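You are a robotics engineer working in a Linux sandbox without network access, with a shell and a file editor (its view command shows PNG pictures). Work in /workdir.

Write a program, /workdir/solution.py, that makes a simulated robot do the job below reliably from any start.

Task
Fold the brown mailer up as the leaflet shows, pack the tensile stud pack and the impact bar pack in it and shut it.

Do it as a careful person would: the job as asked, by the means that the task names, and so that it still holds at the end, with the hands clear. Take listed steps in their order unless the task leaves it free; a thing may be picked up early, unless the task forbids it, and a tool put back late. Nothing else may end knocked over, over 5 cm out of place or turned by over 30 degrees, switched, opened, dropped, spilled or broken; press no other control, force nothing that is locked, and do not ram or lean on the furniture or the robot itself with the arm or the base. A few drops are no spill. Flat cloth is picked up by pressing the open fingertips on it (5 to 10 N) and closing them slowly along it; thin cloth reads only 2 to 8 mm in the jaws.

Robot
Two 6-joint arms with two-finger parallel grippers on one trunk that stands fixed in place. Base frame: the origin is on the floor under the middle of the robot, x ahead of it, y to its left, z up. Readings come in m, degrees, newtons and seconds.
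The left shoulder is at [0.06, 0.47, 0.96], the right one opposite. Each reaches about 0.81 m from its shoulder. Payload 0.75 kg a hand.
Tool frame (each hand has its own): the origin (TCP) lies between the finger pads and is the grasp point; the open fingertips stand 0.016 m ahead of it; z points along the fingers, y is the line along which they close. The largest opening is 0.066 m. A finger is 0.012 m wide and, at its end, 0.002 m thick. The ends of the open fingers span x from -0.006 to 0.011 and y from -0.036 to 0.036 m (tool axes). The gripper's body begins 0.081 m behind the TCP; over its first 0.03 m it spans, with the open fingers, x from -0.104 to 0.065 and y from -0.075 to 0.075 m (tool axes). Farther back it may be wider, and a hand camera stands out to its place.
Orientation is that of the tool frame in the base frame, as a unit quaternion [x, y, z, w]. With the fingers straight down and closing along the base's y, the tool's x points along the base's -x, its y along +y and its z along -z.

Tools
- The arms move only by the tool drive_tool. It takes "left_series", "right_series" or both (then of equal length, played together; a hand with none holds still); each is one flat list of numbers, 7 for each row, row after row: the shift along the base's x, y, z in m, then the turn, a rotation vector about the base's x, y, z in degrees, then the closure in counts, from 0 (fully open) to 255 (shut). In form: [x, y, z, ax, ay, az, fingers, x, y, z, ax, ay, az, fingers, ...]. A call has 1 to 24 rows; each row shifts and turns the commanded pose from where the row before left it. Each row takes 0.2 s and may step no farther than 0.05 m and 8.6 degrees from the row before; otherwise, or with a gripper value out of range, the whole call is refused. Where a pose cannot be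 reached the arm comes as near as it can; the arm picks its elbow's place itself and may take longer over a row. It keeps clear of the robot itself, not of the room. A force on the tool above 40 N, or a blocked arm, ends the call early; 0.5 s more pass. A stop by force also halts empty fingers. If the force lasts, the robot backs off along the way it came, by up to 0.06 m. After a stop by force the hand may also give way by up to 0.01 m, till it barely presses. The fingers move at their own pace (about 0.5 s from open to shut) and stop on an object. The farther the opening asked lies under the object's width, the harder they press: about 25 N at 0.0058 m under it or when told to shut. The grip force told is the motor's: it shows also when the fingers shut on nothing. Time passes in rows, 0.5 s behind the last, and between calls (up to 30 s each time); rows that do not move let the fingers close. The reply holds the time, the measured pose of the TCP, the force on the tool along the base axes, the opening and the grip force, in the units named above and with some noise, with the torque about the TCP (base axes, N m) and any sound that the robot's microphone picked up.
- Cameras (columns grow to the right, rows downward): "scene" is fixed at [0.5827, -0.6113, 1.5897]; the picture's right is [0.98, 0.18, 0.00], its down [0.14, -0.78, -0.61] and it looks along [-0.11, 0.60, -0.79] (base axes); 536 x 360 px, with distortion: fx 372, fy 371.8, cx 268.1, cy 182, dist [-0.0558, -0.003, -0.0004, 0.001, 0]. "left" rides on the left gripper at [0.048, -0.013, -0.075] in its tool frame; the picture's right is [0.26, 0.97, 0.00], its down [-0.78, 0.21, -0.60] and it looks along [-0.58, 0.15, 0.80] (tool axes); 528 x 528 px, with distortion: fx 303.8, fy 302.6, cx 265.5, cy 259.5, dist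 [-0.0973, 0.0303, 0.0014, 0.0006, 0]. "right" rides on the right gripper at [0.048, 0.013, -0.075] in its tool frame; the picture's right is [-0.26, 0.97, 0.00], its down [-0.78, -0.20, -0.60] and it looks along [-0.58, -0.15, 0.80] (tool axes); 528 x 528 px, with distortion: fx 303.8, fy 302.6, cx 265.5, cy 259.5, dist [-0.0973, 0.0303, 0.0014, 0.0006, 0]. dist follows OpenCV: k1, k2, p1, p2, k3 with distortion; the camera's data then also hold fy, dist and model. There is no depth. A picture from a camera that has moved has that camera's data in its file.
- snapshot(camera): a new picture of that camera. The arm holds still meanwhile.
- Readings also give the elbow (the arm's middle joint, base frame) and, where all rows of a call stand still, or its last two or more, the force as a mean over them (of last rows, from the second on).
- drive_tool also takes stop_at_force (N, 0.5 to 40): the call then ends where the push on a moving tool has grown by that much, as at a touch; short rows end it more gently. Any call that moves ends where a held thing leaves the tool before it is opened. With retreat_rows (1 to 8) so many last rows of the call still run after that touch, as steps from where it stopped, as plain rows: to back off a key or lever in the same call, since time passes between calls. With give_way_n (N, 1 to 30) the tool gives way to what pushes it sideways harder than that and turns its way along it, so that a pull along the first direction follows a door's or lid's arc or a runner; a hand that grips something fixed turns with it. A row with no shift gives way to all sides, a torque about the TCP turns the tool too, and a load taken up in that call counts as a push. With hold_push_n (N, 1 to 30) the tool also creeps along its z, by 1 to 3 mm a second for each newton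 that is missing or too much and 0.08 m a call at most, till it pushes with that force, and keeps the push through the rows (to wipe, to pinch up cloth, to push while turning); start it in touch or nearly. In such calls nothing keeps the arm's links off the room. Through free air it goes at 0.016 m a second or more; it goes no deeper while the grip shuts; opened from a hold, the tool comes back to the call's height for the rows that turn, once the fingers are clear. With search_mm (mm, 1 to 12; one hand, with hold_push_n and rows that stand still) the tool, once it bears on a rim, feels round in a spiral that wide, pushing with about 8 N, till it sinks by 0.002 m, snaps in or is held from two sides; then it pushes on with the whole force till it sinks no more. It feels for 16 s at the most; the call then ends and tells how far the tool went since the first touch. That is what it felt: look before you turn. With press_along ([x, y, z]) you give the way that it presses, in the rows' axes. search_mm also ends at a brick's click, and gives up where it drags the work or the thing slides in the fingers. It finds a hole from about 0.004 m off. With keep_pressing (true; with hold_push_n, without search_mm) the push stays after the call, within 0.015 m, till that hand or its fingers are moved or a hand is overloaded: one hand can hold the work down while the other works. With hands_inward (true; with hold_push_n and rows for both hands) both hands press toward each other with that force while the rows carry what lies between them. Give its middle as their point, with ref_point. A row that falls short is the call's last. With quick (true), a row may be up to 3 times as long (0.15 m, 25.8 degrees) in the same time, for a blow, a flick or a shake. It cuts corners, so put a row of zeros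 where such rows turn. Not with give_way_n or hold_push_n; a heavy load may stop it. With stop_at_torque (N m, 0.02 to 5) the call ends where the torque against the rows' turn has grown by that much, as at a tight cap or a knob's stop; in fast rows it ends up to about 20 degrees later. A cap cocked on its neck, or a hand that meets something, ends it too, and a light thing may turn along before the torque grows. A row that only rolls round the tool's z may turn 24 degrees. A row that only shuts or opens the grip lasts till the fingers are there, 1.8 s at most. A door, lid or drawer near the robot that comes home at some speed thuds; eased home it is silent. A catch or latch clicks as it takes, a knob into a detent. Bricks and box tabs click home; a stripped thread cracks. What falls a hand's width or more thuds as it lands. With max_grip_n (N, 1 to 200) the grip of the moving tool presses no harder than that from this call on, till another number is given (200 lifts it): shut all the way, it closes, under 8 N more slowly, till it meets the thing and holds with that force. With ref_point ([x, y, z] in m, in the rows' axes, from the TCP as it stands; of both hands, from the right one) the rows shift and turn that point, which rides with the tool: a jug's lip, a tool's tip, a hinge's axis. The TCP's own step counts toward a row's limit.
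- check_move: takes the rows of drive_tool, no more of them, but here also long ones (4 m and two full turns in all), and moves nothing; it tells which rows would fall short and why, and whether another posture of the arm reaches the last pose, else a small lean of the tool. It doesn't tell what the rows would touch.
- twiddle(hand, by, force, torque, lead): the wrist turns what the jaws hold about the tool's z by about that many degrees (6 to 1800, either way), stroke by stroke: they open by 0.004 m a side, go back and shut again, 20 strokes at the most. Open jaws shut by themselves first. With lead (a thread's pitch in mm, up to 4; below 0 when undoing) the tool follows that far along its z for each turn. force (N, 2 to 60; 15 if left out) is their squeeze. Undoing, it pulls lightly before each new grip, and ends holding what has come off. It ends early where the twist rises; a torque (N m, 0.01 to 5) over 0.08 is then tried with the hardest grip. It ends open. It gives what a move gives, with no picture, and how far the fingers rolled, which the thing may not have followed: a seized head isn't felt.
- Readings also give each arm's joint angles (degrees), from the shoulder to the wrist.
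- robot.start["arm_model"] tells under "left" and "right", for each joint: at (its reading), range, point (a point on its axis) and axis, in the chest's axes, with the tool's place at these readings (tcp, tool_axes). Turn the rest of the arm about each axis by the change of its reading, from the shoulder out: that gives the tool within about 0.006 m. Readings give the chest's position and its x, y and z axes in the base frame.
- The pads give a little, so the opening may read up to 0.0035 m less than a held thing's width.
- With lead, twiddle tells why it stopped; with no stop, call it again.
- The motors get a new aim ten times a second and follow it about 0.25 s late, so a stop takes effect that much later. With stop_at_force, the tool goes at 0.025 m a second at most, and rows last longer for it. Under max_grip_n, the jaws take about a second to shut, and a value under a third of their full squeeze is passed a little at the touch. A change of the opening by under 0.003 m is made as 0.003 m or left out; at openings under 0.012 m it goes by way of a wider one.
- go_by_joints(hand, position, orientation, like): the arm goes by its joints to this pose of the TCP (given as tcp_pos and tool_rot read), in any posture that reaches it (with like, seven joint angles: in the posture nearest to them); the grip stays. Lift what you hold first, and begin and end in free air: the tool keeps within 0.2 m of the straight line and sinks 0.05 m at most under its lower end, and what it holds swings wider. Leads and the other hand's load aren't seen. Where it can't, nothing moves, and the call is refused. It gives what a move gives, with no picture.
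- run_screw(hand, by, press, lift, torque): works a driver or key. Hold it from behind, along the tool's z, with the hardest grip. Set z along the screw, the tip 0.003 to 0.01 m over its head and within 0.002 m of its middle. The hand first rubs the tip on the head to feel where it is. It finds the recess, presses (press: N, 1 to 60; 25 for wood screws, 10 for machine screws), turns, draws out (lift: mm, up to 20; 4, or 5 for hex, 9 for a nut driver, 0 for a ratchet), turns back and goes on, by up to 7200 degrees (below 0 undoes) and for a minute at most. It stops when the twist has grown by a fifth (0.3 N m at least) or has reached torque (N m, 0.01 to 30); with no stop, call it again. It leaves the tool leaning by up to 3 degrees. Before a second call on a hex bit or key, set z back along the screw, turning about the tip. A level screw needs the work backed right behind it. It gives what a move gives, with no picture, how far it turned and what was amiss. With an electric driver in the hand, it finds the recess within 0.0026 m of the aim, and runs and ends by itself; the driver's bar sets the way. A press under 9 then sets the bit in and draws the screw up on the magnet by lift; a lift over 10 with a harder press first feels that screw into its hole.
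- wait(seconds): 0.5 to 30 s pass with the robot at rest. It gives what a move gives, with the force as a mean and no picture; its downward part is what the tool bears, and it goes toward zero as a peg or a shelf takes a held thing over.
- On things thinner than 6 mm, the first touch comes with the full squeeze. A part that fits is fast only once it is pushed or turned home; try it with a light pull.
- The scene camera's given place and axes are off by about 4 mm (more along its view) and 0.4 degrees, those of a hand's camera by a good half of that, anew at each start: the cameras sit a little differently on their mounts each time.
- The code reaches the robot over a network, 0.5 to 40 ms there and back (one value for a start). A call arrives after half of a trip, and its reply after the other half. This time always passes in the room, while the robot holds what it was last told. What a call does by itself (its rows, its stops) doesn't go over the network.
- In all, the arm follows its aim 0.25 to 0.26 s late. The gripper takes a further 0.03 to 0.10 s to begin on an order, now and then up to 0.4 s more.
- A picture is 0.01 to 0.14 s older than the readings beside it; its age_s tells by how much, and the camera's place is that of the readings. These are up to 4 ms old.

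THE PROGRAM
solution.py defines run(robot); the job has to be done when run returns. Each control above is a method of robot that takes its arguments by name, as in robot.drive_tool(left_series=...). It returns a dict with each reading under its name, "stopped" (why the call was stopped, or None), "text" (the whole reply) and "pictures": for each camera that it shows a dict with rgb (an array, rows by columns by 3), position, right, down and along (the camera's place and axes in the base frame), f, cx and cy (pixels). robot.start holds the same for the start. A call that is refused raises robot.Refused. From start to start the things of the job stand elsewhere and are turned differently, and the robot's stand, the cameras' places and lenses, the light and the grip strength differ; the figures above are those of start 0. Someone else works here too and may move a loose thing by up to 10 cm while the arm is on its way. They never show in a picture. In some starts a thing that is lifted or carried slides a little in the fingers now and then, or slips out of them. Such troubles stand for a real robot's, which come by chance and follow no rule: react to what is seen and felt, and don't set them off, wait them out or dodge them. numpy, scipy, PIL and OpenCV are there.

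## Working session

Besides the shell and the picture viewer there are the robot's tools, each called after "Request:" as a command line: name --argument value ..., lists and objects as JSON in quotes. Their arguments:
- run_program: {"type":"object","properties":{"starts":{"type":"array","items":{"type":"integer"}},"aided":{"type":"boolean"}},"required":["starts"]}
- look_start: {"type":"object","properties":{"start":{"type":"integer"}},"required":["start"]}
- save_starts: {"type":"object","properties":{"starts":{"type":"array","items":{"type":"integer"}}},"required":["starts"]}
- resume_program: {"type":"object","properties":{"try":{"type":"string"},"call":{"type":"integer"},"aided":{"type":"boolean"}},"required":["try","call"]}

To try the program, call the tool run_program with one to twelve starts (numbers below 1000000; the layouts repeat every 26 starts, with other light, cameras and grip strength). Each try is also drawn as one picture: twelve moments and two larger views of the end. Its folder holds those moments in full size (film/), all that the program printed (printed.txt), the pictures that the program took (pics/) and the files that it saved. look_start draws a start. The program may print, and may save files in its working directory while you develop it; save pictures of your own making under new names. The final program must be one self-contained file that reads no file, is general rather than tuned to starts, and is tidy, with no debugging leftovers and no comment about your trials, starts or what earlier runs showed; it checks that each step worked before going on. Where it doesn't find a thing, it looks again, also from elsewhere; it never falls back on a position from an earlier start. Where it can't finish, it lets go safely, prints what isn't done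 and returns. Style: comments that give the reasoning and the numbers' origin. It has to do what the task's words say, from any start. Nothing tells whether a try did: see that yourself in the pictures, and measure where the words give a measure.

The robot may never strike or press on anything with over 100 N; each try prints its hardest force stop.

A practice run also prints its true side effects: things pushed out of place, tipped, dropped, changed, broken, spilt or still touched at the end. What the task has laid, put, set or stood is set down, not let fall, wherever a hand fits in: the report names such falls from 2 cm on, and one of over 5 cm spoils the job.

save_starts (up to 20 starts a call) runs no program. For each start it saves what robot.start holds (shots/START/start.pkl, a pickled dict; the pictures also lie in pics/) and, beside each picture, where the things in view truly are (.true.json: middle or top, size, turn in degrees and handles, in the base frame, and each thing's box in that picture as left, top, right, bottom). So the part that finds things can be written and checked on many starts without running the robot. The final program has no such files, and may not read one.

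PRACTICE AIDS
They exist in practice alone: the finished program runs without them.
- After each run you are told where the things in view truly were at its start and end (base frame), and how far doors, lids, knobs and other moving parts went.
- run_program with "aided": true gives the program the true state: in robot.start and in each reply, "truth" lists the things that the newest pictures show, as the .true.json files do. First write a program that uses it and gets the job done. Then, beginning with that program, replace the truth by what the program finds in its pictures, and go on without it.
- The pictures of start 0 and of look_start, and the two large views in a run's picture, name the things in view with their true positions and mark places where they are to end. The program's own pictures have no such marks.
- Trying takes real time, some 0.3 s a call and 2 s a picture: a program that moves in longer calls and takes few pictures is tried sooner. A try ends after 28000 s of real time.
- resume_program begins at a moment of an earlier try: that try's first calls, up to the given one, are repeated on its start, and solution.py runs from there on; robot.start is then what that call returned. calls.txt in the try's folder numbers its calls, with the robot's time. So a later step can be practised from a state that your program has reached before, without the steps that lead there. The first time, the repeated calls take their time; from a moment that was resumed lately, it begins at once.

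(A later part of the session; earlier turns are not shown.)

```bash
cd /workdir && cat dev/geo.py dev/bot.py
```

```text
import re, numpy as np, cv2, pickle, json, copy, time
from scipy.spatial.transform import Rotation as Rot
from scipy import ndimage
from scipy.optimize import least_squares
np.set_printoptions(precision=2, suppress=True, linewidth=200)
EX,EY,EZ=np.eye(3)
def unit(v):
    v=np.asarray(v,float); return v/np.linalg.norm(v)
def rv(R): return np.degrees(Rot.from_matrix(R).as_rotvec())
def rot(v): return Rot.from_rotvec(np.radians(v)).as_matrix()
def pose(R=np.eye(3),p=(0,0,0)):
    T=np.eye(4); T[:3,:3]=R; T[:3,3]=p; return T
def inv(T): return pose(T[:3,:3].T,-T[:3,:3].T@T[:3,3])
def ap(T,P): return np.asarray(P,float)@T[:3,:3].T+T[:3,3]
def about(p,v):
    R=rot(v); p=np.asarray(p,float); return pose(R,p-R@p)
def frame(z,y):
    z=unit(z); y=np.asarray(y,float); y=unit(y-z*(y@z)); return np.column_stack([np.cross(y,z),y,z])
DOWN=frame([0,0,-1],[0,1,0])

THICK=2.8
def mirror(half): return half+[(-x,y) for x,y in half[::-1]]
def build_panels():
    P={}
    def add(n,parent,hp,d,poly): P[n]=dict(parent=parent,at=np.array([*hp,0.]),axis=np.cross([*d,0.],EZ),out=np.array([*d,0.]),poly=np.array(poly,float))
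    add('base',None,(0,0),(1,0),mirror([(98.3,-61.5),(98.3,61.5)]))
    add('front','base',(0,-61.5),(0,-1),mirror([(95.3,-61.5),(95.3,-120.4),(10.5,-120.4),(9.1,-115.2),(5.3,-111.3)])+[(0,-110)][:0])
    add('back','base',(0,61.5),(0,1),mirror([(95.3,61.5),(95.3,120.6)]))
    add('lid','back',(0,120.6),(0,1),mirror([(87.3,120.6),(87.3,240.1)]))
    add('tuck','lid',(0,240.1),(0,1),mirror([(82.5,240.1),(82.5,270.6),(80.8,279),(76.1,286.2),(68.9,290.9),(60.5,292.6)]))
    for s,k in((-1,'L'),(1,'R')):
        f=lambda poly,t=1:[(s*x,t*y) for x,y in poly]
        ear=[(94.9,64.3),(149,64.3),(152.5,68),(152.5,102.5),(128,116.5),(94.9,118.7)]
        add('fear'+k,'front',(s*94.9,-90),(s,0),f(ear,-1))
        add('bear'+k,'back',(s*94.9,90),(s,0),f(ear))
        add('outer'+k,'base',(s*98.3,0),(s,0),f([(98.3,-63),(157.4,-63),(157.4,63),(98.3,63)]))
        add('top'+k,'outer'+k,(s*157.4,0),(s,0),f([(157.4,-59.7),(164.1,-59.7),(164.1,59.7),(157.4,59.7)]))
        add('inner'+k,'top'+k,(s*164.1,0),(s,0),f([(164.1,-59.7),(221.7,-56.5),(221.7,56.5),(164.1,59.7)]))
        add('wing'+k,'lid',(s*87,180),(s,0),f([(87,123),(100,125),(110,131.5),(120,142.5),(130,157.5),(137.2,173),(137.2,215.8),(87,233.7)]))
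    return P
PANELS=build_panels(); NAMES=list(PANELS); HINGES=NAMES[1:]
SLOTS=[np.array([(s*89.6,t*19.6),(s*93.7,t*19.6),(s*93.7,t*44.8),(s*89.6,t*44.8)]) for s in(-1,1) for t in(-1,1)]
def panel_poses(B,ang):
    T={'base':B}
    for n in HINGES:
        p=PANELS[n]; T[n]=T[p['parent']]@about(p['at'],p['axis']*ang.get(n,0.))
    return T
class Cam:
    def __init__(s,pic):
        s.rgb=pic['rgb']; s.size=s.rgb.shape[1::-1]; s.free=None; s.arms=(); R=np.column_stack([pic['right'],pic['down'],pic['along']]); U,_,V=np.linalg.svd(R)
        s.T0=pose(U@V,np.array(pic['position'])*1000); s.T=s.T0.copy()
        s.K=np.array([[pic['f'],0,pic['cx']],[0,pic.get('fy',pic['f']),pic['cy']],[0,0,1.]]); s.dist=np.array(pic.get('dist',np.zeros(5)),float)
    def px(s,P):
        Q=ap(inv(s.T),P); z=np.maximum(Q[...,2],1e-3); x=Q[...,0]/z; y=Q[...,1]/z; r=x*x+y*y; k1,k2,p1,p2,k3=s.dist
        r=np.minimum(r,2.5); g=1+k1*r+k2*r*r+k3*r**3
        return np.stack([s.K[0,0]*(x*g+2*p1*x*y+p2*(r+2*x*x))+s.K[0,2],s.K[1,1]*(y*g+p1*(r+2*y*y)+2*p2*x*y)+s.K[1,2]],-1)
def samp(im,uv): return cv2.remap(im,uv[...,0].astype(np.float32),uv[...,1].astype(np.float32),cv2.INTER_LINEAR,borderMode=cv2.BORDER_REPLICATE)
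class Chain:
    def __init__(s,m,chest=(0,0,960.)):
        j=[0,1,3,4,5,6]; s.at=np.array(m['at'])[j]; s.lim=np.array(m['range'])[j]
        s.pt=np.array(m['point'])[j]*1000+chest; s.ax=np.array([unit(m['axis'][k]) for k in j])
        U,_,V=np.linalg.svd(np.array(m['tool_axes']).T); s.T0=pose(U@V,np.array(m['tcp'])*1000+chest)
    def moved(s,X):
        c=copy.copy(s); c.pt=ap(X,s.pt); c.ax=s.ax@X[:3,:3].T; c.T0=X@s.T0; return c
    def fk(s,q,full=False):
        T=np.eye(4); pts=[]; axs=[]
        for p,a,d in zip(s.pt,s.ax,q-s.at):
            pts.append(ap(T,p)); axs.append(T[:3,:3]@a); T=T@about(p,a*d)
        return (T@s.T0,np.array(pts),np.array(axs)) if full else T@s.T0
    def jac(s,q):
        T,p,a=s.fk(q,True); return T,np.vstack([np.cross(a,T[:3,3]-p).T*np.pi/180,a.T])
    def ik(s,T,q):
        q=np.array(q,float)
        for _ in range(60):
            A,J=s.jac(q); e=np.r_[(T-A)[:3,3],rv(T[:3,:3]@A[:3,:3].T)]
            if abs(e).max()<1e-3: break
            d=np.linalg.solve(J.T@J+1e-4*np.eye(6),J.T@e); q+=d/max(1,abs(d).max()/15)
        return q,abs(e).max()
    def grav(s,q):
        T,p,a=s.fk(q,True); u=unit(p[2]-p[1])
        L=[(p[1]+226*u-24*np.cross(a[1],u),.8,1),(p[2]+(p[4]-p[2])*.49,1.11,2),(ap(T,[0,0,-106]),1.12,5)]
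        return sum(np.einsum('ij,ij->i',np.cross(c-p,-EZ*9.81e-3*m),a)*(np.arange(6)<=last) for c,m,last in L)
HANDS=('left','right'); JI=[0,1,3,4,5,6]
SHORT={'front wall':'front','back wall':'back','lid':'lid','tuck flap':'tuck'}
for s_,k_ in(('left','L'),('right','R')):
    SHORT.update({s_+' front ear':'fear'+k_,s_+' back ear':'bear'+k_,s_+' outer wall':'outer'+k_,s_+' wall top':'top'+k_,s_+' inner wall':'inner'+k_,s_+' lid wing':'wing'+k_})
TIP=np.array([4.5,0,16.]); DELTA=np.array([.2,.85,.55,.25,.15,.4])
KP=np.array([1.45,4.6,4.3,.5,1.25,.2])
SH={'left':np.array([60,470,960.]),'right':np.array([60,-470,960.])}
LOGF=open('log.txt','w')
def log(*a): print(*a,file=LOGF,flush=True)
def interp(A,B,u): return pose(rot(rv(B[:3,:3]@A[:3,:3].T)*u)@A[:3,:3],A[:3,3]+u*(B-A)[:3,3])
def at(p,z,y,tip=TIP):
    R=frame(z,y); return pose(R,np.asarray(p,float)-R@tip)
def dirn(az,el):
    a,e=np.radians([az,el]); return np.array([np.cos(a)*np.cos(e),np.sin(a)*np.cos(e),-np.sin(e)])
def cnt(w): return float(np.clip(255*(1-w/66),0,255))
def hor(az): return dirn(az,0)
SAG=np.array([0,.118,.132,.36,.36,0]); F0=np.array([.305,.219,.391,.111,.096,.324]); F1=np.array([0,.4,.11,.3,.26,0])
class Stop(Exception): pass
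class Saver(pickle.Pickler):
    def persistent_id(s,o): return o.__name__ if isinstance(o,type) and o.__name__ in('Arm','Chain','Cam','Pack','Mailer','Shape','Label') else None
    def reducer_override(s,o): return (object.__new__,(type(o),),{k:v for k,v in vars(o).items() if k not in('soft','M')}) if type(o).__name__ in('Arm','Chain','Cam','Pack','Mailer','Shape','Label') else NotImplemented
class Loader(pickle.Unpickler):
    def persistent_load(s,n): return globals()[n]
def dump(o,f):
    with open(f,'wb') as F: Saver(F).dump(o)
def load(f): return Loader(open(f,'rb')).load()
class Arm:
    pt=TIP; pinching=lost=False
    def __init__(s,h,st):
        s.h=h; s.ch=s.told=Chain(st['arm_model'][h]); s.off=np.zeros(6); s.s=np.zeros(6); s.read(st)
        s.cmd=s.C=s.Tr.copy(); s.qd=s.q.copy(); s.g=0; s.lens=Cam(st['pictures'][h]); s.lens.rgb=None; s.HE=inv(s.Tr)@s.lens.T0
        s.x=np.c_[np.zeros(6),np.ones(6)]; s.P=np.tile(np.diag([.2**2,.25**2]),(6,1,1)); s.f=np.zeros(3); s.qh=s.q.copy(); s.run=np.zeros(6); s.way=0.; s.fr=F0
    def read(s,r):
        h=s.h; s.Tr=pose(Rot.from_quat(r[h+'_tool_rot']).as_matrix(),np.array(r[h+'_tcp_pos'])*1000)
        q=np.array(r[h+'_joint angles'])[JI]; A,J=s.told.jac(q); W=np.array([10,10,10,15,15,15.])
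        e=np.r_[(s.Tr-A)[:3,3],rv(s.Tr[:3,:3]@A[:3,:3].T)]*W; J=J*W[:,None]
        s.q=q+np.linalg.solve(J.T@J+900*np.eye(6),J.T@e); s.F=np.array(r[h+'_contact_force']); s.w=r[h+'_grip_width']*1000; s.squeeze=r[h+'_grip_force']
    @property
    def T(s): return s.ch.fk(s.q+s.off)
    @property
    def width(s): return 66*(1-s.g/255)
    @property
    def goal(s): return s.ch.fk(s.qd+s.off)
    @property
    def force(s):
        T,p,a=s.ch.fk(s.q+s.off,True); J=np.cross(a,ap(T,s.pt)-p)/1000; W=1/(KP*np.array([.15,.5,.4,.3,.25,.3]))
        return s.f+np.linalg.lstsq(J*W[:,None],KP*(s.qd-s.q)*W,rcond=None)[0]
    def row(s,T):
        q,e=s.ch.ik(T,s.qd+s.off); q=q-s.off
        if e>.5 or (q<s.ch.lim[:,0]+1).any() or (q>s.ch.lim[:,1]-1).any(): raise RuntimeError(f'{s.h} unreachable {T[:3,3]} {q} {e}')
        return s.rowq(q)
    def rowq(s,q):
        d=q-s.qh; mv=abs(d)>[.03,.03,.04,.1,.1,.2]; sg=np.where(mv,np.sign(d),s.s)
        s.run=np.where(sg==s.s,s.run,0)+abs(d)*mv; s.s=sg; s.qh=np.where(mv,q,s.qh); s.way+=abs(q-s.qd)[:5].max(); s.qd=q; return s.send()
    def lead(s):
        T,p,a=s.ch.fk(s.qd+s.off,True); push=np.einsum('ij,j->i',np.cross(a,ap(T,s.pt)-p),s.f)/1000/KP
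        sag=-SAG*s.ch.grav(s.qd+s.off); s.fr=s.s*(F0+F1*abs(sag+push*SAG*KP)); return sag+s.x[:,0]+s.fr*s.x[:,1]+push
    def send(s):
        s.C=s.told.fk(s.qd+s.lead()); return s.stay()
    def stay(s): return s.C,s.g
    def halted(s):
        """at a stop the robot gives up its command and holds the arm where it is"""
        s.cmd=s.told.fk(s.q-SAG*s.ch.grav(s.q+s.off)); s.lost=True
    def rest(s): s.qd=s.q.copy(); s.qh=s.q.copy(); s.f=np.zeros(3); s.run*=0; s.C=s.cmd
    def learn(s):
        A,G=s.T,s.goal; e=np.linalg.norm(ap(A,TIP)-ap(G,TIP)); er=np.linalg.norm(rv(A[:3,:3]@G[:3,:3].T))
        if e>6 or er>2.5 or s.lost: log('  off aim',s.h,(ap(A,TIP)-ap(G,TIP)).round(),round(er,1),'lost'*s.lost)
        s.lost|=bool(e>14 or abs(s.x[:,0]).max()>1.5)
        if s.lost: s.qh=s.q.copy(); s.run*=0; return
        s.P[:,0,0]+=min(s.way,60)*.0005+.0002; s.way=0.
        for j in np.where(s.run>.3)[0]:
            H=np.array([1,s.fr[j]]); K=s.P[j]@H/(H@s.P[j]@H+[.09,.1,.15,.2,.17,.22][j]**2); s.x[j]+=K*np.clip(s.qd[j]-s.q[j],-.8,.8); s.P[j]-=np.outer(K,H@s.P[j])
        s.qh=s.q.copy(); s.run*=0
class Bot:
    holder=None; things={}; clicks=presses=0; ease=1.; shy=0; pressed=carrying=False; busy=()
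    def __init__(s,robot):
        s.r=robot; s.truth={}; s.true={}; s.ang=dict.fromkeys(HINGES,0.); s.n=0; s.scene=np.eye(4); s.latched=set(); s.packs=[]; s.packed=[]
        s.A={h:Arm(h,robot.start) for h in HANDS}; s.L,s.R=s.A['left'],s.A['right']; s.take(robot.start,0)
    def take(s,r,n=1):
        s.n+=n
        if 'left_tcp_pos' in r:
            for a in s.A.values(): a.read(r)
        s.fresh=[]
        for t in r.get('truth',[]):
            s.truth[t['name']]=t; k=SHORT.get(t['name'][13:])
            if k: s.true[k]=t['now']; s.fresh.append(k)
        odd=[l for l in r['text'].split('\n') if not any(k in l for k in('stops so far','time:','_tcp_pos','_tool_rot','_contact_force','_mean force','_ft_torque','_grip_','_joint angles','_elbow','joints allow','chest ','taken'))]
        s.clicks+=sum(l.count('click') for l in r['text'].split('\n') if l.startswith('heard')); s.time=r.get('time',getattr(s,'time',0))
        if odd and n and not r.get('stopped'): log('  ODD',s.n,odd)
        return r
    def mark(s,name):
        dump({k:v for k,v in vars(s).items() if k!='r'},f'state_{s.n}.pkl'); log('MARK',name,'call',s.n,'t',round(s.time))
    @staticmethod
    def restore(robot,run,call):
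        b=Bot.__new__(Bot); vars(b).update(load(f'/workdir/runs/{run}/state_{call}.pkl')); b.r=robot; b.take(robot.start,0); return b
    def B(s):
        m=s.truth['brown mailer']; return pose(rot([0,0,m['yaw']]),(m['centre'][0]*1000,m['centre'][1]*1000,741.4))
    def eye(s,h,T,w=66):
        """the hand's camera with the tool at T"""
        a=s.A[h]; o=s.A[OTHER[h]]; cam=copy.copy(a.lens); cam.T=T@a.HE; cam.free=finger_mask(cam,a.HE,w); cam.arms=swept(o,[(o.T,o.w)]); return cam
    def snap(s,c):
        pic=s.take(s.r.snapshot(camera=c))['pictures'][c]
        if c in s.A: a=s.A[c]; cam=s.eye(c,a.T,a.w); cam.q=a.q.copy(); cam.rgb=pic['rgb']
        else: cam=Cam(pic); cam.T=s.scene@cam.T; cam.arms=np.vstack([swept(a,[(a.T,a.w)]) for a in s.A.values()])
        cam.name=c; return cam
    def drive(s,aims,**kw):
        """plays the commands (for each hand a list of pose and closure) as rows of the allowed length"""
        path={h:[(s.A[h].cmd,0)] for h in aims}; step=lambda A,B:np.r_[(B-A)[:3,3]/1000,rv(B[:3,:3]@A[:3,:3].T)].round(7)
        for row in zip(*aims.values()):
            D=np.array([step(p[-1][0],C) for p,(C,g) in zip(path.values(),row)]); n=int(max(np.linalg.norm(D[:,:3],axis=1).max()/.049,np.linalg.norm(D[:,3:],axis=1).max()/8.5))+1
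            for p,(C,g) in zip(path.values(),row): p+=[(interp(p[-1][0],C,(k+1)/n),g) for k in range(n)]
        for i in range(0,len(p)-1,24):
            r=s.take(s.r.drive_tool(**{h+'_series':[float(x) for (A,_),(B,g) in zip(p[i:i+24],p[i+1:]) for x in(*step(A,B),g)] for h,p in path.items()},**kw))
            for h,p in path.items(): s.A[h].cmd=p[min(i+24,len(p)-1)][0]
            if r['stopped']:
                log('STOP',s.n,r['stopped'][:60],i,len(p)-1,[a.F.round() for a in s.A.values()])
                for a in s.A.values(): a.halted()
                if 'held thing' in r['stopped'] and not s.carrying:
                    k=min(i+int(re.search(r'row (\d+)',r['stopped'])[1])+1,len(p)-1); return s.drive({h:path[h][k:] if h in path else [a.stay()]*(len(p)-k) for h,a in s.A.items()},**kw)
                for a in s.A.values(): a.rest()
                s.ease=max(.7,s.ease*.87); raise Stop()
            short=re.findall(r"(left|right) hand out of reach[^(]*\(row (\d+): ([^;]*); short by ([\d.]+) m and ([\d.]+) deg",r['text'])
            if short:
                k=i+int(short[0][1])
                for h,p in path.items(): s.A[h].cmd=p[k][0]
                for h,_,_,m,d in short:
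                    a=s.A[h]; D=step(a.cmd,path[h][k-1][0]); cut=lambda v,most:v*min(1,float(most)/(np.linalg.norm(v)+1e-9)); a.cmd=pose(rot(cut(D[3:],d))@a.cmd[:3,:3],a.cmd[:3,3]+cut(D[:3],m)*1000); a.lost=True
                if all('posture' in t and float(m)<.004 and float(d)<7 for _,_,t,m,d in short): return s.drive({h:p[k+1:] for h,p in path.items()},**kw) if k<len(p)-1 else r
                for h in path: s.A[h].rest()
                s.shy+=6; raise Stop()
        return r
    def go(s,left=None,right=None,v=150.,w=30.,hold=0,g={},free=True,**kw):
        P={h:[t if isinstance(t,tuple) else (t,None,None) for t in (T if isinstance(T,list) else [T])] for h,T in(('left',left),('right',right)) if T is not None}
        m=max(len(p) for p in P.values()); P={h:p+[p[-1]]*(m-len(p)) for h,p in P.items()}; rows={h:[] for h in P}
        for h in P: s.A[h].g=g.get(h,s.A[h].g)
        for k in range(m):
            S={h:s.A[h].goal for h in P}
            n=max(1,*[int(np.ceil(max(np.linalg.norm(ap(P[h][k][0],TIP)-ap(S[h],TIP))/v,np.linalg.norm(rv(P[h][k][0][:3,:3]@S[h][:3,:3].T))/w)*5-1e-6)) for h in P])
            for h in P:
                a=s.A[h]; T,f,wd=P[h][k]; f0,g0=a.f,a.g; E=pose(p=a.pt)
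                for u in (np.arange(n)+1)/n:
                    if f is not None: a.f=f0+u*(s.B0[:3,:3]@np.array(f,float)-f0)
                    if wd is not None: a.g=g0+u*(cnt(wd)-g0)
                    rows[h].append(a.row(interp(S[h]@E,T@E,u)@inv(E)))
                    if s.holder and s.holder[0] not in P:
                        o=s.A[s.holder[0]]; o.f=-EZ*s.holder[1]-.7*a.f*[1,1,0]; rows.setdefault(o.h,[]).append(o.send())
        for h in rows: rows[h]+=[s.A[h].stay()]*hold
        r=s.drive(rows,**kw)
        if free:
            for h in P: s.A[h].learn()
        return r
    def settle(s,*hands,tol=1.2,n=3):
        for _ in range(n):
            H=[h for h in hands if np.linalg.norm(ap(s.A[h].T,TIP)-ap(s.A[h].goal,TIP))>tol]
            if not H: break
            s.drive({h:[s.A[h].rowq(s.A[h].qd)] for h in H})
            for h in H: a=s.A[h]; a.run+=.3*(a.run>0); a.learn()
    def sync(s,h):
        a=s.A[h]
        for T in(pose(p=d)@a.Tr for d in(EZ*15,-a.Tr[:3,2]*30,EZ*30+unit(SH[h]-a.Tr[:3,3])*30)):
            try: s.take(s.r.go_by_joints(hand=h,position=[float(x) for x in T[:3,3]/1000],orientation=[float(x) for x in Rot.from_matrix(T[:3,:3]).as_quat()],like=[float(x) for x in np.insert(a.q,2,0)]))
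            except s.r.Refused as e: log('  refused',e); s.n+=1; continue
            a.cmd=T; a.rest(); a.lost=False; a.x[:,0]=0; a.P[:,0]=a.P[:,:,0]=0; a.P[:,0,0]=.04; return
    def grip(s,h,g,n=3,**kw):
        s.A[h].g=g; return s.drive({h:[s.A[h].stay()]*n},**kw)
    def tip(s,h,tip=None): return ap(inv(s.B0)@s.A[h].T,s.A[h].pt if tip is None else tip)
    def say(s,tag,*names,hands=HANDS):
        m=s.truth.get('brown mailer',dict(centre=s.B0[:3,3]/1000,yaw=0,tilt=0)); d=ap(inv(s.B0),np.array(m['centre'])*1000)
        log(s.n,tag,*[f'{h[0]} tip {s.tip(h).round(1)} err {(s.tip(h)-ap(inv(s.B0)@s.A[h].goal,s.A[h].pt)).round(1)} P {(s.B0[:3,:3].T@s.A[h].force).round(1)}' for h in hands],'raw',*[round(np.linalg.norm(a.F)) for a in s.A.values()],'box',d.round(0),m['yaw'],m['tilt'],*[f"{n}={s.true.get(n)}{'' if n in s.fresh else '?'}" for n in names])
PARK={'left':pose(DOWN,[330,300,1020]),'right':pose(DOWN,[330,-300,1020])}
```

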